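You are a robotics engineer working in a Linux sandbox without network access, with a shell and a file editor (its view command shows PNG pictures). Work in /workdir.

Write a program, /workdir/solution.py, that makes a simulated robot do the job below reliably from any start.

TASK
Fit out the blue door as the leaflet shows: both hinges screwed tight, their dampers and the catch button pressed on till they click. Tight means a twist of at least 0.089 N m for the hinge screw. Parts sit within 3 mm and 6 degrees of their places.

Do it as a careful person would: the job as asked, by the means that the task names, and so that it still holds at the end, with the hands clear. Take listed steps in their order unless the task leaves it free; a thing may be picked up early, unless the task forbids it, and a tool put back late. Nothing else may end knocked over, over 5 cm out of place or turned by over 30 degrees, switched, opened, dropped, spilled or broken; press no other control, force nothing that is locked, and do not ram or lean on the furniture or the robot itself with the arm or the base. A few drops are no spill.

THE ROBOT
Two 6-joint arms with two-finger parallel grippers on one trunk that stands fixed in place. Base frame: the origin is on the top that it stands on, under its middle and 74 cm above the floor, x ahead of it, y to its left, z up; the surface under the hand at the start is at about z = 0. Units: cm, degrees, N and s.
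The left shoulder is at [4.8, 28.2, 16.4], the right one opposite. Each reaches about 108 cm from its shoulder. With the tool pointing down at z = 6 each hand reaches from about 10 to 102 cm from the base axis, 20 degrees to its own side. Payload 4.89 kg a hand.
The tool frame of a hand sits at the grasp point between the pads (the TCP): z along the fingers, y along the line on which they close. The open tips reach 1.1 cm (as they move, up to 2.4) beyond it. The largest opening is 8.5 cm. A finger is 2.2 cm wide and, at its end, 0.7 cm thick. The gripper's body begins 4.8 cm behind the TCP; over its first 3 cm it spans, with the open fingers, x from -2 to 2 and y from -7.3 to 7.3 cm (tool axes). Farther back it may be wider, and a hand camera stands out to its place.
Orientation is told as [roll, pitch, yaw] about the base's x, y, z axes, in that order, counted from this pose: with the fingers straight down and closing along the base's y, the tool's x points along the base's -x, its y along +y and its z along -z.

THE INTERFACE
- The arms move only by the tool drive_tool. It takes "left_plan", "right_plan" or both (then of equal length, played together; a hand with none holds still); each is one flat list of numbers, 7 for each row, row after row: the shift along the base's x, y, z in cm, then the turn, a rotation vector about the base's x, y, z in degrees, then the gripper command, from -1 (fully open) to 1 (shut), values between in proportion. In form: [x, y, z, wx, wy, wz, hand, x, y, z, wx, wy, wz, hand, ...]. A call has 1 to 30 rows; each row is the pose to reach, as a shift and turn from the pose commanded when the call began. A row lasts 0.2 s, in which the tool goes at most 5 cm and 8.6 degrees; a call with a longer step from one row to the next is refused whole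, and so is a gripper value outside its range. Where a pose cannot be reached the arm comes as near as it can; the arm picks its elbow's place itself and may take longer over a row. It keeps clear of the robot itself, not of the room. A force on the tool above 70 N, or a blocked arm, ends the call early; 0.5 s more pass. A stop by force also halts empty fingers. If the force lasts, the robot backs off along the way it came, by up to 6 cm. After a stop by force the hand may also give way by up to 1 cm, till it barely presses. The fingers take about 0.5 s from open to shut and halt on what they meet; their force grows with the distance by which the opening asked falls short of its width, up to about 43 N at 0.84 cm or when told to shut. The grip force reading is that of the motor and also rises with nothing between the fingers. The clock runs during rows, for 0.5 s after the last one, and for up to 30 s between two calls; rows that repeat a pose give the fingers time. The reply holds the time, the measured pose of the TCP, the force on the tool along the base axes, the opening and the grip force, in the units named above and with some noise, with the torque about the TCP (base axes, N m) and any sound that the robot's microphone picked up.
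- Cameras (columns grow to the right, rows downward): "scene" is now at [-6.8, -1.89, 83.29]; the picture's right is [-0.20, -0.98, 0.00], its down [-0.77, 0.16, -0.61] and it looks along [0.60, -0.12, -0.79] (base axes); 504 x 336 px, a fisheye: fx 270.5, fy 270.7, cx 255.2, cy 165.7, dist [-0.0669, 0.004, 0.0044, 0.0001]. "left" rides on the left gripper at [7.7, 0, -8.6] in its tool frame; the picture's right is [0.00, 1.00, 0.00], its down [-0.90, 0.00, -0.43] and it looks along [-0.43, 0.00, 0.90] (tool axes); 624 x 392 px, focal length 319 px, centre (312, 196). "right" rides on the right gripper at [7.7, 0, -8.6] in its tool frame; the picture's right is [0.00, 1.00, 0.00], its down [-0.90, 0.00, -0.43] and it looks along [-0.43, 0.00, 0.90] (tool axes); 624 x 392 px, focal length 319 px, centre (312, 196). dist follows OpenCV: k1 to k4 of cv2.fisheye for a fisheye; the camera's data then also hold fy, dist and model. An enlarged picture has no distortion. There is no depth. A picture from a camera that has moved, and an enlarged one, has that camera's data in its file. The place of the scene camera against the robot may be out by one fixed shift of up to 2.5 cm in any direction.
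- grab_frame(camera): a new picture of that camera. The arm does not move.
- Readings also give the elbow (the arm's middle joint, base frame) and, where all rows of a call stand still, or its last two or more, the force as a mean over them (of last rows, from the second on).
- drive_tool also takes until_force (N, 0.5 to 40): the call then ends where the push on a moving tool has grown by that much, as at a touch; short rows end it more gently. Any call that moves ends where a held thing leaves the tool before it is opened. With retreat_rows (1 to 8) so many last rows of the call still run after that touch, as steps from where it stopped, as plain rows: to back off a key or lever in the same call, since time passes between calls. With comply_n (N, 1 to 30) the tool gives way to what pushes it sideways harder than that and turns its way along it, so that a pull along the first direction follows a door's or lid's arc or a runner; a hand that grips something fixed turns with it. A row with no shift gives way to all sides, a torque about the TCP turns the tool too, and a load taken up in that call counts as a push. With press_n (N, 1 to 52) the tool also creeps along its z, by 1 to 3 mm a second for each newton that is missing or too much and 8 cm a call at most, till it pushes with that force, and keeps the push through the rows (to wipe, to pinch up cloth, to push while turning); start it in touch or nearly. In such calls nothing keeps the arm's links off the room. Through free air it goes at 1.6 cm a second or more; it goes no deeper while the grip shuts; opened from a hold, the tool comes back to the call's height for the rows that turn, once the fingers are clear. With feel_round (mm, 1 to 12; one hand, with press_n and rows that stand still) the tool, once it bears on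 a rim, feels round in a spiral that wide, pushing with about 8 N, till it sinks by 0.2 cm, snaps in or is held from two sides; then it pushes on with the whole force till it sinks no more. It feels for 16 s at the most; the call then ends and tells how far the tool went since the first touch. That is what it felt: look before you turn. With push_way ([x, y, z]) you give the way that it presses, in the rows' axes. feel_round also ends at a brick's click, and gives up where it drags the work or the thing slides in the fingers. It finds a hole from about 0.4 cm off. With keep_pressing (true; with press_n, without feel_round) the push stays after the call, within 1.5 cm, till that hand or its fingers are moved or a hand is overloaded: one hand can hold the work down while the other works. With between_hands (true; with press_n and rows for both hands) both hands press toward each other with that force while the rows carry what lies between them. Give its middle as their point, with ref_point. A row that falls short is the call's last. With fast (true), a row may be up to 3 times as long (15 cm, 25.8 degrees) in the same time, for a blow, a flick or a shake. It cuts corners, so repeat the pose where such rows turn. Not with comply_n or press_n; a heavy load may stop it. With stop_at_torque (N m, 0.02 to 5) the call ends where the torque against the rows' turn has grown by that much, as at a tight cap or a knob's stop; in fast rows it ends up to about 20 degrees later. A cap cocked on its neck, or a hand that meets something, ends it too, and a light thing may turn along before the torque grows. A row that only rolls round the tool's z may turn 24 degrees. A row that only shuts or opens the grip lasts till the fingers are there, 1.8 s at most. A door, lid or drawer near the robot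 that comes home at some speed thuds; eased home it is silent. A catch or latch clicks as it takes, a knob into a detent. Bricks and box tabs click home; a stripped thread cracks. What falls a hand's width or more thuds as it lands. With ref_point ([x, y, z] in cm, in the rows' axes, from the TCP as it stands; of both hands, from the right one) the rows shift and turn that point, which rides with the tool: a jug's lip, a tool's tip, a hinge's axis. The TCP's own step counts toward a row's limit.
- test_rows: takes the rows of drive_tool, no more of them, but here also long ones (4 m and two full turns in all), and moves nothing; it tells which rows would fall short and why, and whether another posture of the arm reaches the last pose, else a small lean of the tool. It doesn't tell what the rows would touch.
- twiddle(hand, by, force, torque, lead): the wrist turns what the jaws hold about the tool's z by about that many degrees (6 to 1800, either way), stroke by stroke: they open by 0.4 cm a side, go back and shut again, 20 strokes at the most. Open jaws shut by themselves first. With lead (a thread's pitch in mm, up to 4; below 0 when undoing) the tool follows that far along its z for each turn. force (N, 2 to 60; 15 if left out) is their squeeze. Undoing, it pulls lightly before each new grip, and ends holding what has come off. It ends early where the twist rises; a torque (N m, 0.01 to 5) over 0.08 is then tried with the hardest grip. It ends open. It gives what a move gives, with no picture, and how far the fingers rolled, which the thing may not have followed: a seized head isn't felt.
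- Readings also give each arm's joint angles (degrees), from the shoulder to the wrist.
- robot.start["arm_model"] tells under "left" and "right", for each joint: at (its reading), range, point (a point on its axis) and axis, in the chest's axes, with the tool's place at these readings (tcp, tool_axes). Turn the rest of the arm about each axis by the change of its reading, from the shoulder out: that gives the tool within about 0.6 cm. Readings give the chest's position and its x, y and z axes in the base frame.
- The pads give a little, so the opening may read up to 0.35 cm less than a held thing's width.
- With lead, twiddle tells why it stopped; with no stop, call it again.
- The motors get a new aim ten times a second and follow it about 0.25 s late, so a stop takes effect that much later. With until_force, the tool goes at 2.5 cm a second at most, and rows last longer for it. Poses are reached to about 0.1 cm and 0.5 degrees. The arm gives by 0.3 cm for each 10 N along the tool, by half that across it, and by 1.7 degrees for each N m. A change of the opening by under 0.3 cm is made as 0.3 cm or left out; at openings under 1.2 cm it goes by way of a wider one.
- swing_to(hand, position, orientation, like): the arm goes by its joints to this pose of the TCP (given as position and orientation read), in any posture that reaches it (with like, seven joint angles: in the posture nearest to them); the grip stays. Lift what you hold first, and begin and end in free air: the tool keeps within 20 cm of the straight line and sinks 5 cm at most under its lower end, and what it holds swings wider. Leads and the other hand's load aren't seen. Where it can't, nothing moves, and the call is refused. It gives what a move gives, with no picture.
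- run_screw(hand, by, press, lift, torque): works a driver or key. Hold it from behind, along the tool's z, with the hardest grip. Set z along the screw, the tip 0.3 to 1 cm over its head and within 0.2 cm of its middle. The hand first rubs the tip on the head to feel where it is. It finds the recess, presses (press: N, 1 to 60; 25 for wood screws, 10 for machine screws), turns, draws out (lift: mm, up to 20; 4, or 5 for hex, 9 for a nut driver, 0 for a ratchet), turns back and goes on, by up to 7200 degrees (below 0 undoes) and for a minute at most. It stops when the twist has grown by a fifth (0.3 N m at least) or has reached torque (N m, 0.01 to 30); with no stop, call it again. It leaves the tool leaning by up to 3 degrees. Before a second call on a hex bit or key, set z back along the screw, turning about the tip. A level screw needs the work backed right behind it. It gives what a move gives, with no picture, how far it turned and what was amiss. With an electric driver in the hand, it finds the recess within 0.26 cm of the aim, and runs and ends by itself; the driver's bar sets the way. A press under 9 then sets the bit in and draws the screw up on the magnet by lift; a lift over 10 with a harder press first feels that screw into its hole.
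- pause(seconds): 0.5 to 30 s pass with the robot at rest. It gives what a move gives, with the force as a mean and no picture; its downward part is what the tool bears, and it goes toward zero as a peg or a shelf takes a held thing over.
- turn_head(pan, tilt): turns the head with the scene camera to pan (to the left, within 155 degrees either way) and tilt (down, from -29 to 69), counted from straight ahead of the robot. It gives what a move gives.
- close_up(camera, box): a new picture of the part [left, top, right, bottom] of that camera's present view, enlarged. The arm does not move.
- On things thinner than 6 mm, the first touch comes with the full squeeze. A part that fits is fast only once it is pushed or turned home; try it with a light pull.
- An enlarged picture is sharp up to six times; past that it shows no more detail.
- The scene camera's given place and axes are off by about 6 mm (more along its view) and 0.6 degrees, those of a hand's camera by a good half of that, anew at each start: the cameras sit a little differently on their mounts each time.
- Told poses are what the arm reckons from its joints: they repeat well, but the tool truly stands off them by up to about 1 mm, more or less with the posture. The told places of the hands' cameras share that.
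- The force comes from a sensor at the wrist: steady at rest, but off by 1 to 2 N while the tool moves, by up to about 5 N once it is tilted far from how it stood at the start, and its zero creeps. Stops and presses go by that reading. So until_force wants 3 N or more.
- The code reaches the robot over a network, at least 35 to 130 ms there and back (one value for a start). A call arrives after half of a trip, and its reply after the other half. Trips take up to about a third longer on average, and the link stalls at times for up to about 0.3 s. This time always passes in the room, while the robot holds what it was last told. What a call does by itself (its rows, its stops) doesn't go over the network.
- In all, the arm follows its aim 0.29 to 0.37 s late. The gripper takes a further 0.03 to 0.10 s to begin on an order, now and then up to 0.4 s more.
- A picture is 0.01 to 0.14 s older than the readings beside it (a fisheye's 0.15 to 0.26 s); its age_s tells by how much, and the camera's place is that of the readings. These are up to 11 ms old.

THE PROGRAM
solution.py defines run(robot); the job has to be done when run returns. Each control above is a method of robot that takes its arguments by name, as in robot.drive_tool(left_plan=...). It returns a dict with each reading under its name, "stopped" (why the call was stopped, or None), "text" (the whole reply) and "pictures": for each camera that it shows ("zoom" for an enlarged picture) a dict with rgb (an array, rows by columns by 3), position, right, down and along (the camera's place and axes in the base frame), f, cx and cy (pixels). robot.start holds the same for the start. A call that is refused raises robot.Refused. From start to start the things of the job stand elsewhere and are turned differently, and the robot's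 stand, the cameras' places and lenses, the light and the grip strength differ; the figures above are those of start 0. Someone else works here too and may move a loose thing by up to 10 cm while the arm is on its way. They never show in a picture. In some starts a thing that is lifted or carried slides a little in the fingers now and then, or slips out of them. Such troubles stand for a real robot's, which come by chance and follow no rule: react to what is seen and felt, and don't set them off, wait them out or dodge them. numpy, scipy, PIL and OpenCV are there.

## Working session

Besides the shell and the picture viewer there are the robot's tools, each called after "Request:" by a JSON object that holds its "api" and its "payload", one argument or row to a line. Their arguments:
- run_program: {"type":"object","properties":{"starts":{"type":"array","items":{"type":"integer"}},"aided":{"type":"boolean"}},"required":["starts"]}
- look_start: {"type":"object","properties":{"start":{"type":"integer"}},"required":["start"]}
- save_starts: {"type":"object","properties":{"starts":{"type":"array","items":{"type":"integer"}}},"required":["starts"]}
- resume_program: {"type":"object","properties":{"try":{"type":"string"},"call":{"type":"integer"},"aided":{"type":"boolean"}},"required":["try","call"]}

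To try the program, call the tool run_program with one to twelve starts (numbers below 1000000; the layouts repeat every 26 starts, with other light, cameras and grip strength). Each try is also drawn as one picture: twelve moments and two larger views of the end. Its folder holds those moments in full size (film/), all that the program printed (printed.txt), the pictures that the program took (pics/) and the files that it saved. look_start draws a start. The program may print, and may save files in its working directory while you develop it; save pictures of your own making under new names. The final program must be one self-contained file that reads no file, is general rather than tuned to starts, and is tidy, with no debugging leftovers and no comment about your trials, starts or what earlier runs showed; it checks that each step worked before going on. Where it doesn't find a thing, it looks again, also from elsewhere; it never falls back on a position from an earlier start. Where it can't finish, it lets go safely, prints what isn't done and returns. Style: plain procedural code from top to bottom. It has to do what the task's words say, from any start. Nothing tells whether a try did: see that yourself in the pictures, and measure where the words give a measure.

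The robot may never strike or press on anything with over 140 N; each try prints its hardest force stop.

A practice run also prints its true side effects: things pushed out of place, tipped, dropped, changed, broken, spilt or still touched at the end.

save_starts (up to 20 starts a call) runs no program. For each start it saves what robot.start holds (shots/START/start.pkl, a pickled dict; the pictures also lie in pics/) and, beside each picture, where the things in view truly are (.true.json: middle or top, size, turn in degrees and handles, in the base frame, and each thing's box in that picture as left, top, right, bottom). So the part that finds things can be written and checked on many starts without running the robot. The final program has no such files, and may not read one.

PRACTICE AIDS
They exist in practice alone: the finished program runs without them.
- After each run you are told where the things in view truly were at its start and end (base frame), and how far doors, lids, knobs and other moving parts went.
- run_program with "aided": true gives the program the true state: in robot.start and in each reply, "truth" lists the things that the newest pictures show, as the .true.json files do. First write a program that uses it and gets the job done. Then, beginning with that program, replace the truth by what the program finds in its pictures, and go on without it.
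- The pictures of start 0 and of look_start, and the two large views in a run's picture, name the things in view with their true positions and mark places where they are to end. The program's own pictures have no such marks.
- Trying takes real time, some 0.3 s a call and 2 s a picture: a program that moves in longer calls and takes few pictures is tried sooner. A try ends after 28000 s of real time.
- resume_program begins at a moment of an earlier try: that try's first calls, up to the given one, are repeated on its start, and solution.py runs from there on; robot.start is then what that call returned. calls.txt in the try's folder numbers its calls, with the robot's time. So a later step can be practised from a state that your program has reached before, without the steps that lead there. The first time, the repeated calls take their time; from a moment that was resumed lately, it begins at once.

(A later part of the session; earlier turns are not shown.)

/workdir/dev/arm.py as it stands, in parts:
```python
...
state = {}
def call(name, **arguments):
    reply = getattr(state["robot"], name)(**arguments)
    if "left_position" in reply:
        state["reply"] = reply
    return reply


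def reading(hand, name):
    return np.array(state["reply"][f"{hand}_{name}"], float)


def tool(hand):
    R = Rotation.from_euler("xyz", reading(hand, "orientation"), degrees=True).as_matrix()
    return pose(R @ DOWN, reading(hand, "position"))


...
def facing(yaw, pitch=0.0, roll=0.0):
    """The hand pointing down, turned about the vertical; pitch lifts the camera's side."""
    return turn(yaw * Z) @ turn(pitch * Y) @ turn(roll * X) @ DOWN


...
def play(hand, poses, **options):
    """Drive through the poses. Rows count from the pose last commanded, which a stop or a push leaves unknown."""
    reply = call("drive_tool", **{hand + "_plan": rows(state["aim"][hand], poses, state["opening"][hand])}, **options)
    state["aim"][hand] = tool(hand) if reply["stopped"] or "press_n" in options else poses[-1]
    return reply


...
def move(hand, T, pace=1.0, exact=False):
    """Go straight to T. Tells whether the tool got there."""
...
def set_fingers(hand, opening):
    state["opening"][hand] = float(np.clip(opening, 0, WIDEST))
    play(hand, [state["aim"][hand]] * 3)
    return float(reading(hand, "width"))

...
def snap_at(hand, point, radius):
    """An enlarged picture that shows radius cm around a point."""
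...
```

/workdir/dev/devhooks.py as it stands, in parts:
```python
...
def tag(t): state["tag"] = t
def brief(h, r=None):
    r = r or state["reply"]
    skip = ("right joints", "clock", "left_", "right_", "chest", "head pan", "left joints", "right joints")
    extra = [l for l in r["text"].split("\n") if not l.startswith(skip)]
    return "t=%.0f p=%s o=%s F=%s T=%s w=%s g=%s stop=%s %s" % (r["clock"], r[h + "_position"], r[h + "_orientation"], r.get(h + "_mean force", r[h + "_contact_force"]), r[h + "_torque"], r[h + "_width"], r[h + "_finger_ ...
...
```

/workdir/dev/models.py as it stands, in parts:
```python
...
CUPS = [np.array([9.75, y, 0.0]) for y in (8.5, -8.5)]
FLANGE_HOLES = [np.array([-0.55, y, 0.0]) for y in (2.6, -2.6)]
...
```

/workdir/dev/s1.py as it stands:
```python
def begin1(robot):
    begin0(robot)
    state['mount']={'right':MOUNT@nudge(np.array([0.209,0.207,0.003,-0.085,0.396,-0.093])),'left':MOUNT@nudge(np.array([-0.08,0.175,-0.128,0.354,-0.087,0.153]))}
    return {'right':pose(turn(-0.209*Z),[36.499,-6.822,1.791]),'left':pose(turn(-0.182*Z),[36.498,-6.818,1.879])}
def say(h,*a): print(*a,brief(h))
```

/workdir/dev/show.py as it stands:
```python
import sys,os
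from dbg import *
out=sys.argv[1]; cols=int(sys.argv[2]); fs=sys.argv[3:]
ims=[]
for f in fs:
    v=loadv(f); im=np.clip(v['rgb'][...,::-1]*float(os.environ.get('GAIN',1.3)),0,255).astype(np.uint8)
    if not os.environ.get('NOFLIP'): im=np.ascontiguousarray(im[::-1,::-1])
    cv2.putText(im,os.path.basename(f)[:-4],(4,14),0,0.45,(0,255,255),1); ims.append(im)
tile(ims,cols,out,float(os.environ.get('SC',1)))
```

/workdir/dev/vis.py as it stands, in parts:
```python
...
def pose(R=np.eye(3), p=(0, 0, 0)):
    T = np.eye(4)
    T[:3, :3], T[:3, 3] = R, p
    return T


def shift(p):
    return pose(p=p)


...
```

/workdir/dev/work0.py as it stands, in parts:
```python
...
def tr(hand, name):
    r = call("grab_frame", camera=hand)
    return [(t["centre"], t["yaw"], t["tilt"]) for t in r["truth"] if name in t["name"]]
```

Request:
{"api": "resume_program", "payload": {
  "try": "017_start1",
  "call": 127,
  "aided": true
}}

```text
start 1: the program ran to its end; ended at 305 s after 13 calls; force stops 0; side effects: none; picture: runs/018_start1/film.png
truly, at the start (base frame, cm): top-box door middle [36.5, -6.8, 0.9], turned -90.0 degrees; concealed hinge middle [21.4, 30.2, 1.7], turned 41.0 degrees; concealed hinge middle [28.0, 17.0, 1.9], turned 78.0 degrees; hinge screw middle [43.7, -24.2, 1.2], turned 156.0 degrees; hinge screw middle [45.0, -32.8, 1.8], turned -90.0 degrees; hinge screw middle [52.8, -19.7, 0.3], turned -6.0 degrees; hinge screw middle [42.7, -40.3, 1.2], turned -105.0 degrees; soft-close damper middle [40.8, 24.3, 1.9], turned -73.0 degrees; soft-close damper middle [39.5, 16.9, 1.9], turned 111.0 degrees; catch button middle [42.2, -30.4, 1.9], turned -177.0 degrees; screw parts board middle [36.0, -34.5, 1.0], turned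 -90.0 degrees; stubby screwdriver middle [30.0, -36.0, 2.6], turned -90.0 degrees; hinge leaflet middle [62.7, 30.4, 13.3], turned -89.0 degrees; hinge parts board middle [33.9, 25.4, 1.1], turned -93.0 degrees
truly, at the end (base frame, cm): top-box door middle [36.5, -6.8, 0.9], turned -90.0 degrees; concealed hinge middle [21.4, 30.5, 1.7], turned 42.0 degrees; concealed hinge middle [48.9, -15.4, 2.1], turned -90.0 degrees; hinge screw middle [43.7, -24.2, 1.2], turned 156.0 degrees; hinge screw middle [45.6, -18.0, 2.0], turned -89.0 degrees; hinge screw middle [52.8, -19.7, 0.3], turned -6.0 degrees; soft-close damper middle [40.8, 24.4, 1.9], turned -73.0 degrees; soft-close damper middle [39.4, 17.0, 1.9], turned 111.0 degrees; catch button middle [42.2, -30.4, 1.9], turned -177.0 degrees; screw parts board middle [36.0, -34.5, 1.0], turned -90.0 degrees; stubby screwdriver middle [30.0, -36.0, 2.6], turned -90.0 degrees; hinge parts board middle [33.8, 25.6, 1.1], turned -94.0 degrees; hinge leaflet middle [62.7, 30.4, 13.3], turned -89.0 degrees
t=221 p=[45.65, -18.01, 5.55] o=[0.1, -0.3, 90.0] F=[-2.81, -0.96, 8.89] T=[-0.01, 0.05, -0.01] w=0.84 g=45.4 stop=None []
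90 t=228 p=[45.66, -18.0, 5.31] o=[0.2, 0.1, -0.1] F=[-0.5, 0.23, 0.53] T=[-0.09, -0.08, 0.01] w=1.48 g=0.2 stop=None ['fingers rolled: 90.0', 'strokes: 2']
[([43.7, -24.2, 1.2], 156.0, 79), ([45.7, -18.0, 2.6], -90.0, 0)]
360 t=256 p=[45.59, -17.96, 5.18] o=[-0.1, 0.3, -0.6] F=[0.88, 0.47, 0.48] T=[-0.05, 0.14, -0.03] w=1.48 g=0.1 stop=None ['fingers rolled: 360.0', 'strokes: 4']
[([43.7, -24.2, 1.2], 156.0, 79), ([45.6, -18.0, 2.4], -89.0, 0)]
720 t=305 p=[45.62, -17.99, 4.77] o=[0.0, 0.9, -0.4] F=[0.01, 0.18, -0.14] T=[-0.07, -0.02, -0.01] w=1.48 g=0.0 stop=None ['fingers rolled: 720.0', 'strokes: 6']
[([43.7, -24.2, 1.2], 156.0, 79), ([45.6, -18.0, 2.0], -89.0, 0)]
```

```bash
cd /workdir/dev; cat > e10.py <<'EOF'
def run(robot):
    D=begin1(robot)['right']; h='right'; tag('tw')
    hole=D@shift(CUPS[1]+FLANGE_HOLES[1])
    for by,tq in ((1080,0.13),(180,0.13),(180,0.2)):
        r=call('twiddle',hand=h,by=by,force=15,lead=2.0,torque=tq); say(h,by); print(tr(h,'hinge screw')[:2])
        snap_at(h,hole[:3,3]+[0,0,.7],1.5)
    print(r['text'])
EOF
cat vis.py models.py arm.py devhooks.py work0.py s1.py e10.py > ../solution.py; tail -3 ../runs/018_start1/calls.txt
```

```text
138 304.9 s twiddle
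139 304.9 s grab_frame
140 305.0 s close_up
```

Request:
{"api": "resume_program", "payload": {
  "try": "018_start1",
  "call": 140,
  "aided": true
}}

```text
start 1: the program ran to its end; ended at 442 s after 11 calls; force stops 0; side effects: none; picture: runs/019_start1/film.png
truly, at the start (base frame, cm): top-box door middle [36.5, -6.8, 0.9], turned -90.0 degrees; concealed hinge middle [21.4, 30.2, 1.7], turned 41.0 degrees; concealed hinge middle [28.0, 17.0, 1.9], turned 78.0 degrees; hinge screw middle [43.7, -24.2, 1.2], turned 156.0 degrees; hinge screw middle [45.0, -32.8, 1.8], turned -90.0 degrees; hinge screw middle [52.8, -19.7, 0.3], turned -6.0 degrees; hinge screw middle [42.7, -40.3, 1.2], turned -105.0 degrees; soft-close damper middle [40.8, 24.3, 1.9], turned -73.0 degrees; soft-close damper middle [39.5, 16.9, 1.9], turned 111.0 degrees; catch button middle [42.2, -30.4, 1.9], turned -177.0 degrees; screw parts board middle [36.0, -34.5, 1.0], turned -90.0 degrees; stubby screwdriver middle [30.0, -36.0, 2.6], turned -90.0 degrees; hinge leaflet middle [62.7, 30.4, 13.3], turned -89.0 degrees; hinge parts board middle [33.9, 25.4, 1.1], turned -93.0 degrees
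truly, at the end (base frame, cm): top-box door middle [36.4, -6.8, 0.9], turned -90.0 degrees; concealed hinge middle [21.4, 30.5, 1.7], turned 42.0 degrees; concealed hinge middle [48.8, -15.3, 2.1], turned -90.0 degrees; hinge screw middle [43.7, -24.2, 1.2], turned 156.0 degrees; hinge screw middle [45.5, -18.0, 1.6], turned 55.0 degrees; soft-close damper middle [40.8, 24.4, 1.9], turned -73.0 degrees; soft-close damper middle [39.4, 17.0, 1.9], turned 111.0 degrees; catch button middle [42.2, -30.4, 1.9], turned -177.0 degrees; screw parts board middle [36.0, -34.5, 1.0], turned -90.0 degrees; stubby screwdriver middle [30.0, -36.0, 2.6], turned -90.0 degrees; hinge parts board middle [33.8, 25.6, 1.1], turned -94.0 degrees; hinge leaflet middle [62.7, 30.4, 13.3], turned -89.0 degrees
1080 t=374 p=[45.54, -17.99, 4.45] o=[-0.3, 1.4, -10.2] F=[0.04, 0.0, -0.33] T=[-0.03, 0.08, 0.01] w=1.52 g=0.1 stop=the twist at the wrist rose to the torque asked for ['fingers rolled: 959.0', 'strokes: 8', 'stopped: the twist at the wrist rose to the torque asked for']
[([43.7, -24.2, 1.2], 156.0, 79), ([45.6, -18.0, 1.6], 55.0, 0)]
180 t=408 p=[45.57, -18.0, 4.46] o=[-0.3, 1.5, -7.4] F=[0.58, 0.28, 0.04] T=[-0.03, 0.09, 0.03] w=1.44 g=0.1 stop=the twist at the wrist rose to the torque asked for ['fingers rolled: 157.0', 'strokes: 5', 'stopped: the twist at the wrist rose to the torque asked for']
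[([43.7, -24.2, 1.2], 156.0, 79), ([45.5, -18.0, 1.6], 57.0, 0)]
180 t=442 p=[45.55, -17.98, 4.45] o=[0.2, 1.4, 15.1] F=[0.16, 0.01, 0.23] T=[-0.02, 0.04, 0.01] w=1.44 g=0.1 stop=the twist at the wrist rose to the torque asked for ['fingers rolled: 140.0', 'strokes: 5', 'stopped: the twist at the wrist rose to the torque asked for']
[([43.7, -24.2, 1.2], 156.0, 79), ([45.5, -18.0, 1.6], 55.0, 0)]
clock: 442.0
left_position: [35.97, 31.96, 29.96]
left_orientation: [-0.1, 0.0, -0.1]
left_contact_force: [0.4, -0.6, -0.1]
left_mean force: [0.46, -0.62, -0.23]
left_torque: [0.09, 0.02, 0.0]
left_width: 3.0
left_finger_force: 0.2
left_joint angles: [-6.6, -28.9, 0.0, 118.1, 89.1, 89.9, -6.8]
left_elbow: [-14.3, 38.9, 53.6]
right_position: [45.55, -17.98, 4.45]
right_orientation: [0.2, 1.4, 15.1]
right_contact_force: [0.2, 0.1, 0.3]
right_mean force: [0.16, 0.01, 0.23]
right_torque: [-0.02, 0.04, 0.01]
right_width: 1.44
right_finger_force: 0.1
right_joint angles: [14.4, 11.7, 0.0, 126.3, 136.6, 89.8, -0.7]
right_elbow: [14.21, -39.22, 57.99]
chest position: [-0.0, 0.02, 16.4]
chest axes: [[1.0, 0.0, 0.0], [0.0, 1.0, 0.0], [0.0, 0.0, 1.0]]
head pan, tilt: [22.8, 68.8]
fingers rolled: 140.0
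strokes: 5
stopped: the twist at the wrist rose to the torque asked for
```

```bash
cd /workdir/dev; python3 show.py /tmp/a.png 3 ../runs/017_start1/v*held.pkl ../runs/018_start1/v*.pkl ../runs/019_start1/v*.pkl; cat ../runs/019_start1/calls.txt | tail -12
```

```text
140 305.0 s close_up
141 305.1 s grab_frame
142 305.3 s grab_frame
143 373.8 s twiddle
144 373.8 s grab_frame
145 373.9 s close_up
146 407.5 s twiddle
147 407.6 s grab_frame
148 407.7 s close_up
149 442.0 s twiddle
150 442.0 s grab_frame
151 442.1 s close_up
```

View /tmp/a.png

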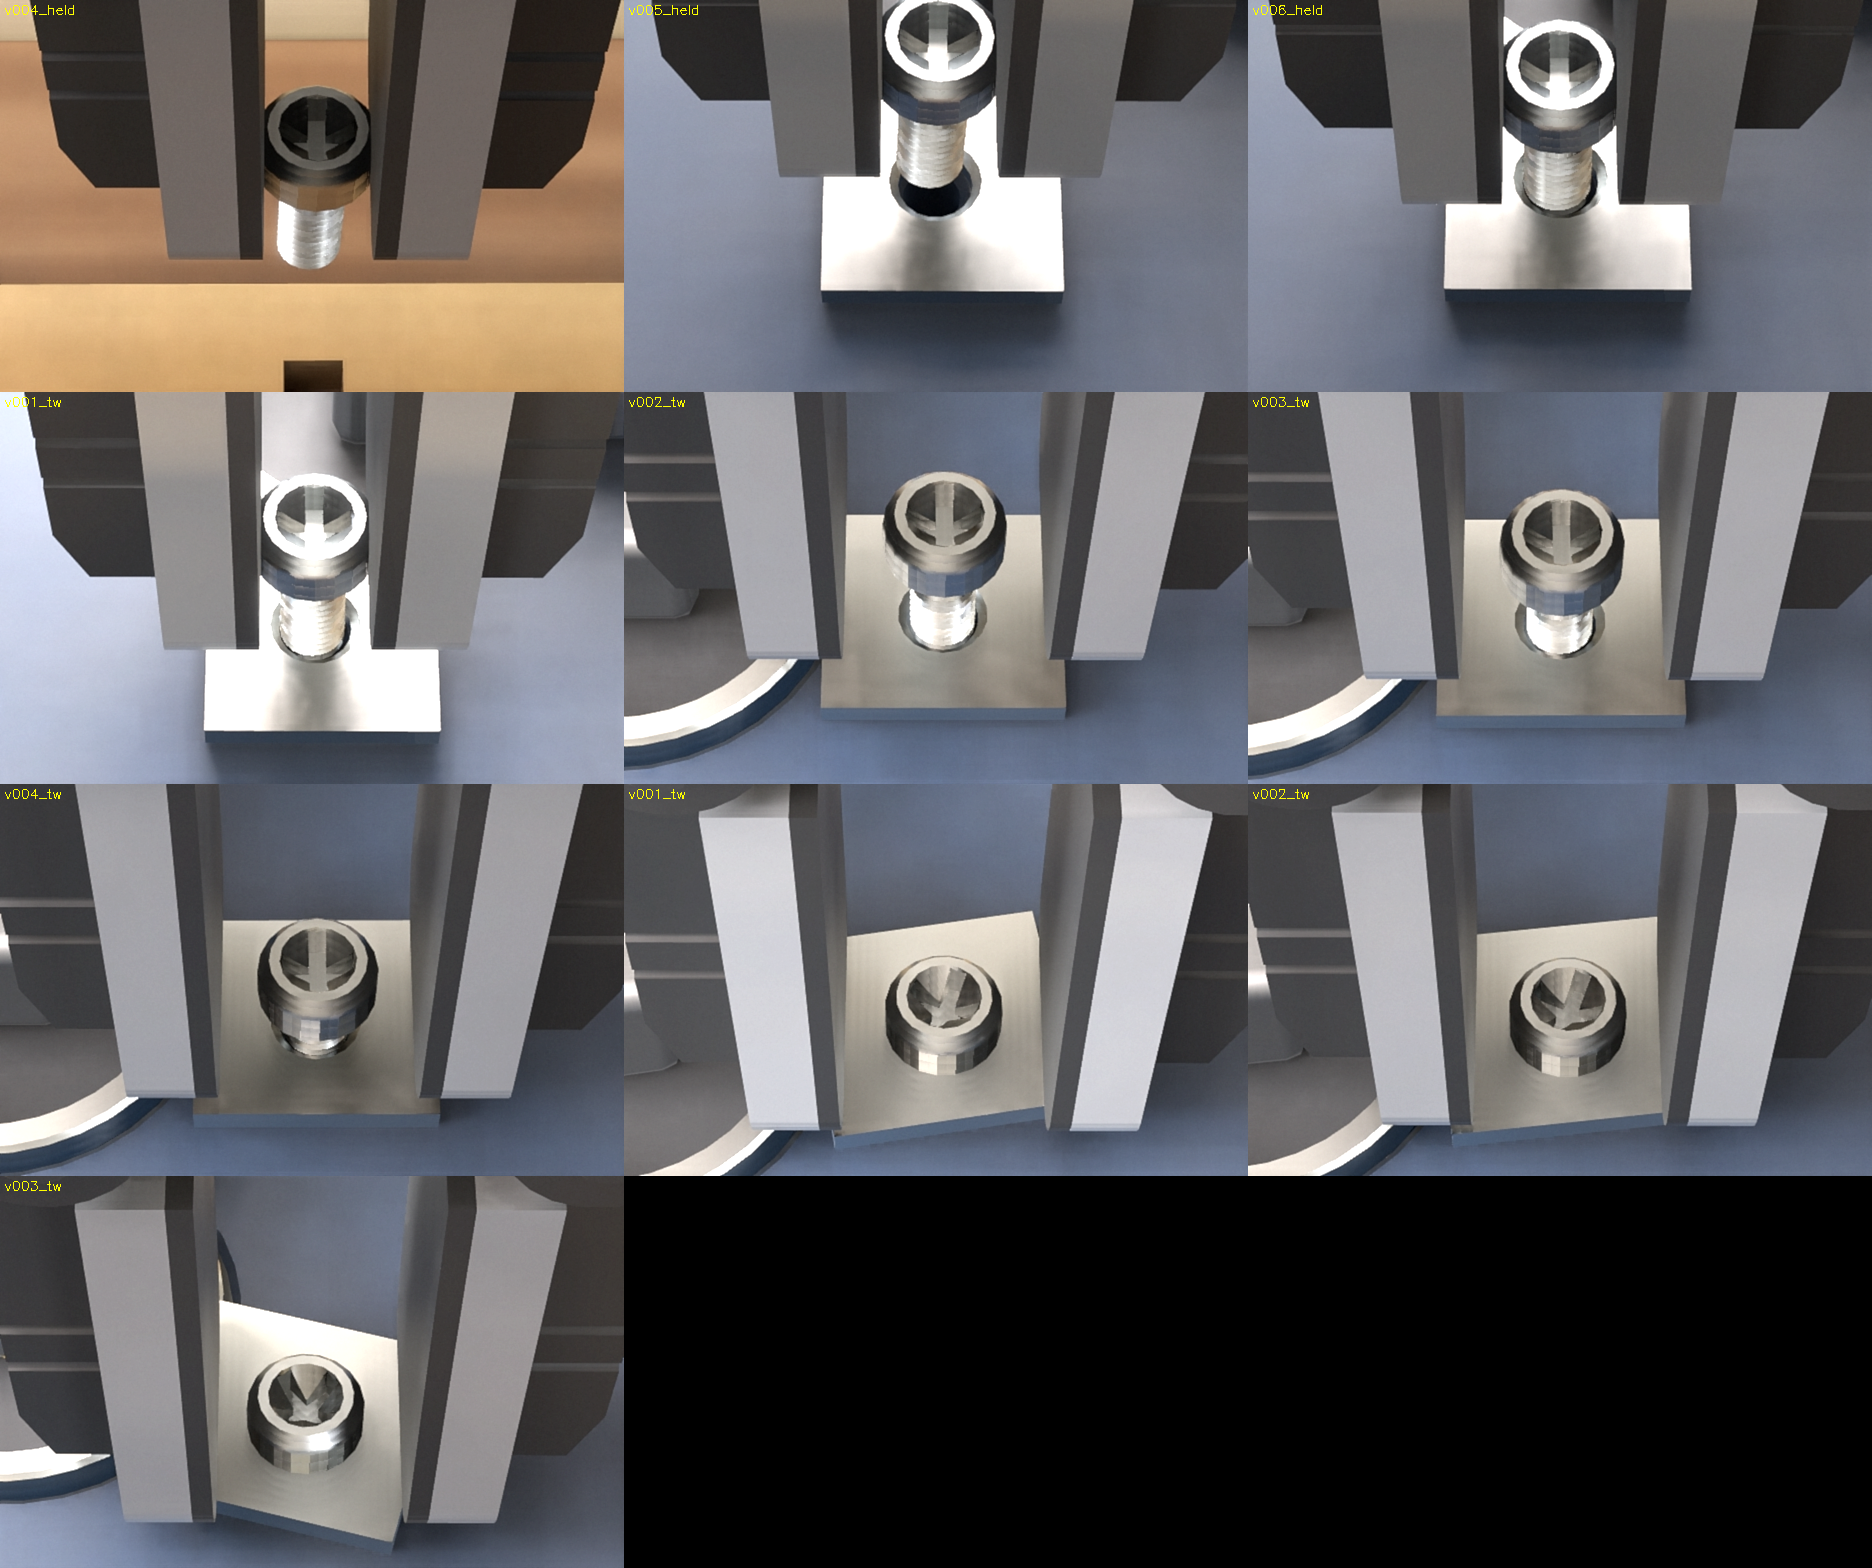

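```bash
cd /workdir/dev; cat > e10.py <<'EOF'
def run(robot):
    D=begin1(robot)['right']; h='right'; tag('tw')
    hole=D@shift(CUPS[1]+FLANGE_HOLES[1])
    r=call('twiddle',hand=h,by=500,force=15,lead=2.0,torque=0.06); say(h); print(tr(h,'hinge screw')[1:2])
    state['aim'][h]=tool(h); state['opening'][h]=1.5
    p=tool(h)[:3,3]; p[2]=4.47
    move(h,pose(facing(140),p)); say(h)
    set_fingers(h,0); say(h)
    for k in range(1,26):
        play(h,[pose(facing(140-6*k),p)]*3)
        r=call('grab_frame',camera=h)
        t=min([t for t in r['truth'] if 'screw' in t['name']],key=lambda t:np.linalg.norm(np.array(t['centre'])-hole[:3,3]))
        print(reading(h,'orientation')[2],reading(h,'torque')[2],reading(h,'mean force'),reading(h,'width'),t['yaw'],t['centre'],[l for l in state['reply']['text'].split('\n') if 'sound' in l or 'hear' in l])
EOF
cat vis.py models.py arm.py devhooks.py work0.py s1.py e10.py > ../solution.py
```

```text
(no output)
```

Request:
{"api": "resume_program", "payload": {
  "try": "018_start1",
  "call": 140,
  "aided": true
}}

```text
start 1: the program ran to its end; ended at 379 s after 57 calls; force stops 0; side effects: topbox screw1 is still touched; picture: runs/020_start1/film.png
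truly, at the start (base frame, cm): top-box door middle [36.5, -6.8, 0.9], turned -90.0 degrees; concealed hinge middle [21.4, 30.2, 1.7], turned 41.0 degrees; concealed hinge middle [28.0, 17.0, 1.9], turned 78.0 degrees; hinge screw middle [43.7, -24.2, 1.2], turned 156.0 degrees; hinge screw middle [45.0, -32.8, 1.8], turned -90.0 degrees; hinge screw middle [52.8, -19.7, 0.3], turned -6.0 degrees; hinge screw middle [42.7, -40.3, 1.2], turned -105.0 degrees; soft-close damper middle [40.8, 24.3, 1.9], turned -73.0 degrees; soft-close damper middle [39.5, 16.9, 1.9], turned 111.0 degrees; catch button middle [42.2, -30.4, 1.9], turned -177.0 degrees; screw parts board middle [36.0, -34.5, 1.0], turned -90.0 degrees; stubby screwdriver middle [30.0, -36.0, 2.6], turned -90.0 degrees; hinge leaflet middle [62.7, 30.4, 13.3], turned -89.0 degrees; hinge parts board middle [33.9, 25.4, 1.1], turned -93.0 degrees
truly, at the end (base frame, cm): top-box door middle [36.4, -6.9, 0.9], turned -90.0 degrees; concealed hinge middle [21.4, 30.5, 1.7], turned 42.0 degrees; concealed hinge middle [48.9, -15.4, 2.1], turned -90.0 degrees; hinge screw middle [43.7, -24.2, 1.2], turned 156.0 degrees; hinge screw middle [45.5, -18.0, 1.7], turned -18.0 degrees; hinge screw middle [52.8, -19.7, 0.3], turned -6.0 degrees; soft-close damper middle [40.8, 24.4, 1.9], turned -73.0 degrees; soft-close damper middle [39.4, 17.0, 1.9], turned 111.0 degrees; catch button middle [42.2, -30.4, 1.9], turned -177.0 degrees; screw parts board middle [36.0, -34.5, 1.0], turned -90.0 degrees; stubby screwdriver middle [30.0, -36.0, 2.6], turned -90.0 degrees; hinge parts board middle [33.8, 25.6, 1.1], turned -94.0 degrees; hinge leaflet middle [62.7, 30.4, 13.3], turned -89.0 degrees
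t=334 p=[45.57, -18.01, 4.53] o=[-0.4, -0.7, -140.3] F=[0.13, -0.19, -0.01] T=[0.0, 0.0, 0.01] w=1.48 g=0.0 stop=None ['fingers rolled: 500.0', 'strokes: 4']
[([52.8, -19.7, 0.3], -6.0, 79)]
t=344 p=[45.54, -18.02, 4.45] o=[0.1, 0.2, 139.8] F=[0.46, 0.38, 0.23] T=[-0.06, 0.07, -0.01] w=1.48 g=0.1 stop=None []
t=345 p=[45.55, -18.0, 4.49] o=[0.1, 0.2, 139.8] F=[0.74, 0.52, 0.87] T=[-0.1, 0.1, 0.01] w=0.87 g=45.8 stop=None []
134.1 0.0 [1.05 0.22 0.49] 0.87 127.0 [45.5, -18.0, 1.8] []
127.9 0.0 [ 0.75 -0.11  0.21] 0.87 121.0 [45.5, -18.0, 1.8] []
122.0 0.01 [0.17 0.55 0.24] 0.87 115.0 [45.5, -18.0, 1.8] []
116.0 0.03 [0.71 0.2  0.6 ] 0.87 109.0 [45.5, -18.0, 1.8] []
109.8 -0.01 [ 0.5   0.02 -0.21] 0.87 102.0 [45.5, -18.0, 1.8] []
103.9 0.0 [ 0.68 -0.52  0.11] 0.87 96.0 [45.5, -18.0, 1.7] []
98.1 -0.01 [0.26 0.19 0.33] 0.87 91.0 [45.5, -18.0, 1.7] []
91.9 0.01 [0.92 0.13 0.67] 0.87 84.0 [45.5, -18.0, 1.7] []
86.0 0.02 [ 0.94 -0.16  0.2 ] 0.87 78.0 [45.5, -18.0, 1.7] []
80.1 0.01 [ 0.77 -0.09  0.53] 0.87 73.0 [45.5, -18.0, 1.7] []
73.8 0.01 [ 0.41 -0.51  0.06] 0.87 66.0 [45.5, -18.0, 1.7] []
67.9 0.0 [ 0.51 -0.08  0.22] 0.87 60.0 [45.5, -18.0, 1.7] []
62.0 0.01 [ 0.23 -0.47  0.07] 0.87 54.0 [45.5, -18.0, 1.7] []
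56.1 0.0 [ 0.31 -0.7   0.04] 0.87 48.0 [45.5, -18.0, 1.7] []
49.9 0.03 [ 0.83 -0.02 -0.04] 0.87 42.0 [45.5, -18.0, 1.7] []
44.0 0.02 [0.57 0.14 0.85] 0.87 36.0 [45.5, -18.0, 1.7] []
37.8 -0.01 [ 0.97 -0.22  0.5 ] 0.87 30.0 [45.5, -18.0, 1.7] []
31.8 0.01 [ 0.65  0.23 -0.13] 0.87 24.0 [45.5, -18.0, 1.7] []
25.9 0.01 [ 0.97 -0.46  0.19] 0.87 18.0 [45.5, -18.0, 1.7] []
19.8 0.02 [1.27 0.19 0.45] 0.87 12.0 [45.5, -18.0, 1.7] []
13.9 -0.01 [0.41 0.27 0.32] 0.87 6.0 [45.5, -18.0, 1.7] []
8.1 -0.01 [-0.06 -0.08  0.13] 0.87 0.0 [45.5, -18.0, 1.7] []
1.8 0.0 [-0.09  0.05  0.37] 0.87 -6.0 [45.5, -18.0, 1.7] []
-3.9 0.01 [ 0.13 -0.6   0.09] 0.87 -12.0 [45.5, -18.0, 1.7] []
-10.2 0.01 [ 0.29 -0.13  0.17] 0.87 -18.0 [45.5, -18.0, 1.7] []
```

```bash
cd /workdir; cat $(ls -d runs/*|tail -1)/printed.txt | head -12
```

```text
t=334 p=[45.57, -18.01, 4.53] o=[-0.4, -0.7, -140.3] F=[0.13, -0.19, -0.01] T=[0.0, 0.0, 0.01] w=1.48 g=0.0 stop=None ['fingers rolled: 500.0', 'strokes: 4']
[([52.8, -19.7, 0.3], -6.0, 79)]
t=344 p=[45.54, -18.02, 4.45] o=[0.1, 0.2, 139.8] F=[0.46, 0.38, 0.23] T=[-0.06, 0.07, -0.01] w=1.48 g=0.1 stop=None []
t=345 p=[45.55, -18.0, 4.49] o=[0.1, 0.2, 139.8] F=[0.74, 0.52, 0.87] T=[-0.1, 0.1, 0.01] w=0.87 g=45.8 stop=None []
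134.1 0.0 [1.05 0.22 0.49] 0.87 127.0 [45.5, -18.0, 1.8] []
127.9 0.0 [ 0.75 -0.11  0.21] 0.87 121.0 [45.5, -18.0, 1.8] []
122.0 0.01 [0.17 0.55 0.24] 0.87 115.0 [45.5, -18.0, 1.8] []
116.0 0.03 [0.71 0.2  0.6 ] 0.87 109.0 [45.5, -18.0, 1.8] []
109.8 -0.01 [ 0.5   0.02 -0.21] 0.87 102.0 [45.5, -18.0, 1.8] []
103.9 0.0 [ 0.68 -0.52  0.11] 0.87 96.0 [45.5, -18.0, 1.7] []
98.1 -0.01 [0.26 0.19 0.33] 0.87 91.0 [45.5, -18.0, 1.7] []
91.9 0.01 [0.92 0.13 0.67] 0.87 84.0 [45.5, -18.0, 1.7] []
```

```bash
cd /workdir/dev; tail -1 ../runs/020_start1/calls.txt; cat > e10.py <<'EOF'
def run(robot):
    D=begin1(robot)['right']; h='right'; tag('tw')
    hole=D@shift(CUPS[1]+FLANGE_HOLES[1])
    p=tool(h)[:3,3]; p[2]=4.45
    set_fingers(h,1.5); move(h,pose(facing(70),p)); move(h,pose(facing(140),p)); set_fingers(h,0); 
    for a in (70,0,-60,-110): move(h,pose(facing(a),p))
    say(h)
    set_fingers(h,1.5); move(h,pose(facing(0),p)); move(h,pose(facing(110),p)); set_fingers(h,0); 
    for k in range(1,22):
        play(h,[pose(facing(110-4*k),p)]*3)
        r=call('grab_frame',camera=h)
        t=min([t for t in r['truth'] if 'screw' in t['name']],key=lambda t:np.linalg.norm(np.array(t['centre'])-hole[:3,3]))
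        d=[t for t in r['truth'] if 'door' in t['name']][0]
        print(110-4*k,reading(h,'orientation')[2],reading(h,'torque')[2],reading(h,'mean force'),t['yaw'],d['yaw'],brief(h).split('stop=')[1])
        if abs(reading(h,'torque')[2])>0.3: break
EOF
cat vis.py models.py arm.py devhooks.py work0.py s1.py e10.py > ../solution.py
```

```text
197 379.0 s grab_frame
```

Request:
{"api": "resume_program", "payload": {
  "try": "020_start1",
  "call": 197,
  "aided": true
}}

```text
start 1: the program ran to its end; ended at 441 s after 55 calls; force stops 1, the hardest at 70 N; side effects: topbox screw1 is still touched; picture: runs/021_start1/film.png
truly, at the start (base frame, cm): top-box door middle [36.5, -6.8, 0.9], turned -90.0 degrees; concealed hinge middle [21.4, 30.2, 1.7], turned 41.0 degrees; concealed hinge middle [28.0, 17.0, 1.9], turned 78.0 degrees; hinge screw middle [43.7, -24.2, 1.2], turned 156.0 degrees; hinge screw middle [45.0, -32.8, 1.8], turned -90.0 degrees; hinge screw middle [52.8, -19.7, 0.3], turned -6.0 degrees; hinge screw middle [42.7, -40.3, 1.2], turned -105.0 degrees; soft-close damper middle [40.8, 24.3, 1.9], turned -73.0 degrees; soft-close damper middle [39.5, 16.9, 1.9], turned 111.0 degrees; catch button middle [42.2, -30.4, 1.9], turned -177.0 degrees; screw parts board middle [36.0, -34.5, 1.0], turned -90.0 degrees; stubby screwdriver middle [30.0, -36.0, 2.6], turned -90.0 degrees; hinge leaflet middle [62.7, 30.4, 13.3], turned -89.0 degrees; hinge parts board middle [33.9, 25.4, 1.1], turned -93.0 degrees
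truly, at the end (base frame, cm): top-box door middle [36.4, -6.9, 0.9], turned -91.0 degrees; concealed hinge middle [21.4, 30.5, 1.7], turned 42.0 degrees; concealed hinge middle [48.8, -15.4, 2.1], turned -91.0 degrees; hinge screw middle [43.7, -24.2, 1.2], turned 156.0 degrees; hinge screw middle [45.5, -18.0, 1.6], turned 56.0 degrees; hinge screw middle [52.8, -19.7, 0.3], turned -6.0 degrees; soft-close damper middle [40.8, 24.4, 1.9], turned -73.0 degrees; soft-close damper middle [39.4, 17.0, 1.9], turned 111.0 degrees; catch button middle [42.2, -30.4, 1.9], turned -177.0 degrees; screw parts board middle [36.0, -34.5, 1.0], turned -90.0 degrees; stubby screwdriver middle [30.0, -36.0, 2.6], turned -90.0 degrees; hinge parts board middle [33.8, 25.6, 1.1], turned -94.0 degrees; hinge leaflet middle [62.7, 30.4, 13.3], turned -89.0 degrees
t=401 p=[45.48, -18.05, 4.43] o=[0.0, -0.1, -110.1] F=[1.45, -0.33, -0.39] T=[-0.03, 0.25, 0.0] w=0.87 g=46.5 stop=None ['stops so far: 1, the hardest at 70 N']
106 106.0 0.01 [-1.9  -1.26  0.76] 91.0 -91.0 None ['stops so far: 1, the hardest at 70 N']
102 102.2 0.01 [ 0.78  0.25 -0.09] 87.0 -91.0 None ['stops so far: 1, the hardest at 70 N']
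98 98.0 0.01 [0.65 0.07 0.82] 83.0 -91.0 None ['stops so far: 1, the hardest at 70 N']
94 93.8 0.01 [ 0.47 -0.12  0.44] 79.0 -91.0 None ['stops so far: 1, the hardest at 70 N']
90 89.9 0.02 [0.16 0.13 0.09] 75.0 -91.0 None ['stops so far: 1, the hardest at 70 N']
86 85.9 0.01 [1.15 0.1  0.53] 71.0 -91.0 None ['stops so far: 1, the hardest at 70 N']
82 81.9 0.0 [ 0.76 -0.2   0.32] 67.0 -91.0 None ['stops so far: 1, the hardest at 70 N']
78 78.1 0.04 [ 0.82 -0.12 -0.1 ] 63.0 -91.0 None ['stops so far: 1, the hardest at 70 N']
74 74.1 0.05 [0.68 0.36 0.43] 59.0 -91.0 None ['stops so far: 1, the hardest at 70 N']
70 69.9 0.03 [ 1.03  0.21 -0.35] 57.0 -91.0 None ['stops so far: 1, the hardest at 70 N']
66 65.9 0.02 [0.44 0.24 0.55] 57.0 -91.0 None ['stops so far: 1, the hardest at 70 N']
62 61.8 -0.05 [ 0.95 -0.36  0.17] 57.0 -91.0 None ['stops so far: 1, the hardest at 70 N']
58 58.2 0.05 [ 0.46 -0.55  0.19] 57.0 -91.0 None ['stops so far: 1, the hardest at 70 N']
54 54.1 0.02 [0.91 0.2  0.06] 57.0 -91.0 None ['stops so far: 1, the hardest at 70 N']
50 49.9 0.05 [ 0.36 -0.27 -0.28] 57.0 -91.0 None ['stops so far: 1, the hardest at 70 N']
46 45.8 0.02 [ 0.38 -0.35  0.06] 57.0 -91.0 None ['stops so far: 1, the hardest at 70 N']
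42 42.1 0.03 [0.67 0.05 0.09] 57.0 -91.0 None ['stops so far: 1, the hardest at 70 N']
38 37.9 0.0 [ 0.9  -0.21  0.48] 57.0 -91.0 None ['stops so far: 1, the hardest at 70 N']
34 33.8 0.01 [ 0.81 -0.46  0.69] 57.0 -91.0 None ['stops so far: 1, the hardest at 70 N']
30 30.1 0.04 [ 0.89 -0.4   0.04] 57.0 -91.0 None ['stops so far: 1, the hardest at 70 N']
26 26.2 0.06 [0.85 0.31 0.49] 56.0 -91.0 None ['stops so far: 1, the hardest at 70 N']
```

```bash
cd /workdir/dev; cat > e10.py <<'EOF'
def run(robot):
    D=begin1(robot)['right']; h='right'; tag('tw')
    hole=D@shift(CUPS[1]+FLANGE_HOLES[1])
    p=tool(h)[:3,3]; p[2]=4.48
    def yaw():
        r=call('grab_frame',camera=h)
        return min([t for t in r['truth'] if 'screw' in t['name']],key=lambda t:np.linalg.norm(np.array(t['centre'])-hole[:3,3]))['yaw']
    set_fingers(h,1.3); say(h,'open')
    for a in (10,30,50,140): move(h,pose(facing(a),p)); say(h,a)
    for k in range(3):
        set_fingers(h,0); move(h,pose(facing(45),p)); say(h,yaw())
        set_fingers(h,1.3); move(h,pose(facing(140),p))
    for tq,stepdeg in ((.04,4),(.06,4),(.08,4),(.1,4),(.13,4),(.1,8),(.13,8),(.1,20),(.13,20),(.2,20)):
        set_fingers(h,0)
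        play(h,[pose(facing(a),p) for a in np.arange(140-stepdeg,55,-stepdeg)],stop_at_torque=tq); say(h,tq,stepdeg,yaw())
        set_fingers(h,1.3); move(h,pose(facing(140),p))
EOF
cat vis.py models.py arm.py devhooks.py work0.py s1.py e10.py > ../solution.py
```

```text
(no output)
```

Request:
{"api": "resume_program", "payload": {
  "try": "020_start1",
  "call": 197,
  "aided": true
}}

```text
start 1: the program ran to its end; ended at 487 s after 72 calls; force stops 0; side effects: none; picture: runs/022_start1/film.png
truly, at the start (base frame, cm): top-box door middle [36.5, -6.8, 0.9], turned -90.0 degrees; concealed hinge middle [21.4, 30.2, 1.7], turned 41.0 degrees; concealed hinge middle [28.0, 17.0, 1.9], turned 78.0 degrees; hinge screw middle [43.7, -24.2, 1.2], turned 156.0 degrees; hinge screw middle [45.0, -32.8, 1.8], turned -90.0 degrees; hinge screw middle [52.8, -19.7, 0.3], turned -6.0 degrees; hinge screw middle [42.7, -40.3, 1.2], turned -105.0 degrees; soft-close damper middle [40.8, 24.3, 1.9], turned -73.0 degrees; soft-close damper middle [39.5, 16.9, 1.9], turned 111.0 degrees; catch button middle [42.2, -30.4, 1.9], turned -177.0 degrees; screw parts board middle [36.0, -34.5, 1.0], turned -90.0 degrees; stubby screwdriver middle [30.0, -36.0, 2.6], turned -90.0 degrees; hinge leaflet middle [62.7, 30.4, 13.3], turned -89.0 degrees; hinge parts board middle [33.9, 25.4, 1.1], turned -93.0 degrees
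truly, at the end (base frame, cm): top-box door middle [36.4, -6.9, 0.9], turned -91.0 degrees; concealed hinge middle [21.4, 30.5, 1.7], turned 42.0 degrees; concealed hinge middle [48.8, -15.5, 2.1], turned -90.0 degrees; hinge screw middle [43.7, -24.2, 1.2], turned 156.0 degrees; hinge screw middle [45.5, -18.0, 1.6], turned 55.0 degrees; hinge screw middle [52.8, -19.7, 0.3], turned -6.0 degrees; soft-close damper middle [40.8, 24.4, 1.9], turned -73.0 degrees; soft-close damper middle [39.4, 17.0, 1.9], turned 111.0 degrees; catch button middle [42.2, -30.4, 1.9], turned -177.0 degrees; screw parts board middle [36.0, -34.5, 1.0], turned -90.0 degrees; stubby screwdriver middle [30.0, -36.0, 2.6], turned -90.0 degrees; hinge parts board middle [33.8, 25.6, 1.1], turned -94.0 degrees; hinge leaflet middle [62.7, 30.4, 13.3], turned -89.0 degrees
ed pose is now the measured one ['stopped in row 3 (right hand): the torque grew by the amount asked; the commanded pose is now the measured one']
0.08 4 62.0 t=437 p=[45.47, -18.02, 4.47] o=[0.1, 0.0, 136.4] F=[0.1, -0.8, 0.3] T=[0.07, 0.02, -0.01] w=0.87 g=45.8 stop=stopped in row 3 (right hand): the torque grew by the amount asked; the commanded pose is now the measured one ['stopped in row 3 (right hand): the torque grew by the amount asked; the commanded pose is now the measured one']
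0.1 4 61.0 t=443 p=[45.46, -18.02, 4.46] o=[0.1, 0.0, 135.8] F=[-0.6, -0.3, 0.0] T=[0.05, -0.03, -0.01] w=0.87 g=46.2 stop=stopped in row 3 (right hand): the torque grew by the amount asked; the commanded pose is now the measured one ['stopped in row 3 (right hand): the torque grew by the amount asked; the commanded pose is now the measured one']
0.13 4 56.0 t=450 p=[45.46, -18.01, 4.45] o=[0.1, 0.0, 116.9] F=[0.0, -0.6, -0.5] T=[0.09, -0.01, -0.08] w=0.87 g=45.9 stop=stopped in row 7 (right hand): the torque grew by the amount asked; the commanded pose is now the measured one ['stopped in row 7 (right hand): the torque grew by the amount asked; the commanded pose is now the measured one']
0.1 8 61.0 t=455 p=[45.47, -18.03, 4.44] o=[0.3, 0.0, 139.0] F=[1.5, -1.0, -0.2] T=[0.0, 0.19, -0.04] w=0.87 g=45.7 stop=stopped in row 2 (right hand): the torque grew by the amount asked; the commanded pose is now the measured one ['stopped in row 2 (right hand): the torque grew by the amount asked; the commanded pose is now the measured one']
0.13 8 56.0 t=462 p=[45.46, -18.05, 4.44] o=[-0.2, 0.0, 117.8] F=[0.7, 0.9, 0.2] T=[-0.17, 0.08, -0.04] w=0.87 g=46.0 stop=stopped in row 4 (right hand): the torque grew by the amount asked; the commanded pose is now the measured one ['stopped in row 4 (right hand): the torque grew by the amount asked; the commanded pose is now the measured one']
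0.1 20 73.0 t=467 p=[45.49, -18.05, 4.43] o=[0.0, 0.1, 136.0] F=[1.1, -1.7, 0.5] T=[0.06, 0.16, 0.03] w=0.87 g=45.9 stop=stopped in row 2 (right hand): the torque grew by the amount asked; the commanded pose is now the measured one ['stopped in row 2 (right hand): the torque grew by the amount asked; the commanded pose is now the measured one']
0.13 20 55.0 t=474 p=[45.46, -18.07, 4.49] o=[0.1, -0.3, 60.0] F=[-3.1, -1.1, 1.0] T=[-0.03, 0.17, 0.07] w=0.87 g=45.7 stop=None []
0.2 20 55.0 t=482 p=[45.48, -18.04, 4.47] o=[-0.2, -0.2, 60.1] F=[0.3, 1.1, -0.9] T=[-0.15, 0.08, 0.05] w=0.87 g=45.9 stop=None []
```

```bash
cd /workdir; cat $(ls -d runs/*|tail -1)/printed.txt | head -9
```

```text
open t=380 p=[45.5, -18.02, 4.46] o=[0.1, -0.1, -10.2] F=[0.57, -0.25, -0.24] T=[0.08, 0.16, 0.0] w=1.33 g=0.1 stop=None []
10 t=382 p=[45.49, -18.02, 4.45] o=[0.1, -0.1, 10.0] F=[0.62, -0.28, -0.44] T=[0.03, 0.08, 0.0] w=1.33 g=0.0 stop=None []
30 t=384 p=[45.58, -18.0, 4.43] o=[0.2, -0.1, 30.2] F=[0.82, -0.3, -0.15] T=[0.08, 0.13, 0.02] w=1.33 g=0.0 stop=None []
50 t=385 p=[45.57, -18.01, 4.43] o=[0.1, -0.1, 49.9] F=[0.73, -0.24, -0.1] T=[0.05, 0.11, 0.0] w=1.33 g=0.0 stop=None []
140 t=389 p=[45.55, -18.0, 4.45] o=[-0.2, 0.0, 140.2] F=[0.33, 0.07, 0.0] T=[-0.05, 0.06, 0.01] w=1.33 g=0.1 stop=None []
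-113.0 t=395 p=[45.55, -18.01, 4.42] o=[-0.2, 0.1, 45.3] F=[1.12, -0.55, -0.46] T=[0.0, 0.01, 0.02] w=0.87 g=46.1 stop=None []
153.0 t=406 p=[45.54, -18.0, 4.42] o=[-0.1, 0.1, 45.1] F=[0.47, -0.69, -0.08] T=[0.05, 0.02, 0.02] w=0.87 g=45.2 stop=None []
60.0 t=418 p=[45.55, -18.02, 4.43] o=[0.0, 0.0, 45.0] F=[0.21, -0.85, -0.15] T=[0.12, 0.0, -0.03] w=0.87 g=45.6 stop=None []
0.04 4 61.0 t=426 p=[45.53, -18.01, 4.47] o=[0.1, 0.0, 139.9] F=[0.4, -1.3, 0.4] T=[0.18, 0.12, -0.02] w=0.87 g=45.9 stop=stopped in row 2 (right hand): the torque grew by the amount asked; the commanded pose is now the measured one ['stopped in row 2 (right hand): the torque grew by the amount asked; the commanded pose is now the measured one']
```

```bash
cd /workdir/dev; cat > e10.py <<'EOF'
def run(robot):
    D=begin1(robot)['right']; h='right'; tag('tw')
    hole=D@shift(CUPS[1]+FLANGE_HOLES[1])
    p=tool(h)[:3,3]; p[2]=4.48
    def yaw(full=False):
        r=call('grab_frame',camera=h)
        t=min([t for t in r['truth'] if 'screw' in t['name']],key=lambda t:np.linalg.norm(np.array(t['centre'])-hole[:3,3]))
        return t if full else t['yaw']
    print(yaw(1))
    set_fingers(h,1.4); move(h,pose(facing(60),p)); print(yaw())
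    set_fingers(h,0); print(yaw())
    for k in range(1,14):
        r=play(h,[pose(facing(60+2*k),p)]*1); print(60+2*k,reading(h,'orientation')[2],reading(h,'torque')[2],yaw())
    for tq in (.03,.05,.07,.09,.11):
        a0=reading(h,'orientation')[2]
        r=play(h,[pose(facing(a0+3*k),p) for k in range(1,8)],stop_at_torque=tq); print(tq,a0,reading(h,'orientation')[2],reading(h,'torque')[2],yaw(),(r['stopped'] or '')[:20])
EOF
cat vis.py models.py arm.py devhooks.py work0.py s1.py e10.py > ../solution.py
```

```text
(no output)
```

Request:
{"api": "resume_program", "payload": {
  "try": "019_start1",
  "call": 145,
  "aided": true
}}

```text
start 1: the program ran to its end; ended at 403 s after 44 calls; force stops 0; side effects: topbox screw1 is still touched; picture: runs/023_start1/film.png
truly, at the start (base frame, cm): top-box door middle [36.5, -6.8, 0.9], turned -90.0 degrees; concealed hinge middle [21.4, 30.2, 1.7], turned 41.0 degrees; concealed hinge middle [28.0, 17.0, 1.9], turned 78.0 degrees; hinge screw middle [43.7, -24.2, 1.2], turned 156.0 degrees; hinge screw middle [45.0, -32.8, 1.8], turned -90.0 degrees; hinge screw middle [52.8, -19.7, 0.3], turned -6.0 degrees; hinge screw middle [42.7, -40.3, 1.2], turned -105.0 degrees; soft-close damper middle [40.8, 24.3, 1.9], turned -73.0 degrees; soft-close damper middle [39.5, 16.9, 1.9], turned 111.0 degrees; catch button middle [42.2, -30.4, 1.9], turned -177.0 degrees; screw parts board middle [36.0, -34.5, 1.0], turned -90.0 degrees; stubby screwdriver middle [30.0, -36.0, 2.6], turned -90.0 degrees; hinge leaflet middle [62.7, 30.4, 13.3], turned -89.0 degrees; hinge parts board middle [33.9, 25.4, 1.1], turned -93.0 degrees
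truly, at the end (base frame, cm): top-box door middle [36.4, -6.8, 0.9], turned -90.0 degrees; concealed hinge middle [21.4, 30.5, 1.7], turned 42.0 degrees; concealed hinge middle [48.8, -15.4, 2.1], turned -90.0 degrees; hinge screw middle [43.7, -24.2, 1.2], turned 156.0 degrees; hinge screw middle [45.5, -18.0, 1.6], turned -175.0 degrees; hinge screw middle [52.8, -19.7, 0.3], turned -6.0 degrees; soft-close damper middle [40.8, 24.4, 1.9], turned -73.0 degrees; soft-close damper middle [39.4, 17.0, 1.9], turned 111.0 degrees; catch button middle [42.2, -30.4, 1.9], turned -177.0 degrees; screw parts board middle [36.0, -34.5, 1.0], turned -90.0 degrees; stubby screwdriver middle [30.0, -36.0, 2.6], turned -90.0 degrees; hinge parts board middle [33.8, 25.6, 1.1], turned -94.0 degrees; hinge leaflet middle [62.7, 30.4, 13.3], turned -89.0 degrees
{'name': 'hinge screw', 'centre': [45.6, -18.0, 1.6], 'size': [0.9, 0.9, 1.7], 'yaw': 55.0, 'tilt': 0, 'foot_top_z': [0.7, 2.4]}
55.0
55.0
62 61.9 -0.07 57.0
64 63.9 -0.04 59.0
66 65.9 -0.01 61.0
68 68.0 0.0 63.0
70 69.9 0.0 65.0
72 72.0 -0.01 67.0
74 74.1 -0.01 69.0
76 75.8 -0.03 71.0
78 77.9 0.0 73.0
80 80.0 0.0 75.0
82 82.1 -0.01 77.0
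84 83.8 0.0 79.0
86 85.8 -0.01 81.0
0.03 85.8 106.9 -0.01 102.0 
0.05 106.9 127.7 -0.01 123.0 
0.07 127.7 148.7 0.01 144.0 
0.09 148.7 169.5 0.03 165.0 
0.11 169.5 -169.9 -0.01 -175.0
```

```bash
cd /workdir/dev; cat > e10.py <<'EOF'
def run(robot):
    D=begin1(robot)['right']; h='right'; tag('tw')
    hole=D@shift(CUPS[1]+FLANGE_HOLES[1])
    p=tool(h)[:3,3]; p[2]=4.48
    def yaw(full=False):
        r=call('grab_frame',camera=h)
        t=min([t for t in r['truth'] if 'screw' in t['name']],key=lambda t:np.linalg.norm(np.array(t['centre'])-hole[:3,3]))
        return t['yaw']-[t for t in r['truth'] if 'door' in t['name']][0]['yaw']-90
    def tq(n):
        out=[]
        for _ in range(n): call('pause',seconds=0.5); out.append(reading(h,'torque')[2])
        return np.array(out)
    set_fingers(h,1.4); move(h,pose(facing(130),p)); print('zero',tq(12).mean())
    for stepdeg in (8,8,2,2,20,20,4,4):
        set_fingers(h,0)
        play(h,[pose(facing(a),p) for a in np.arange(130-stepdeg,55,-stepdeg)][:30]); t=reading(h,'torque')[2]
        set_fingers(h,1.4); y=yaw(); move(h,pose(facing(130),p)); print(stepdeg,t,y)
    move(h,pose(facing(80),p)); z=tq(10).mean(); set_fingers(h,0); print('zero',z,tq(10).mean())
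    for k in range(1,16):
        r=play(h,[pose(facing(80+.7*k),p)]*1); t0=reading(h,'torque')[2]; t=tq(5); print('%.1f'%(80+.7*k),reading(h,'orientation')[2],t0,t.mean().round(3),yaw())
EOF
cat vis.py models.py arm.py devhooks.py work0.py s1.py e10.py > ../solution.py
```

```text
(no output)
```

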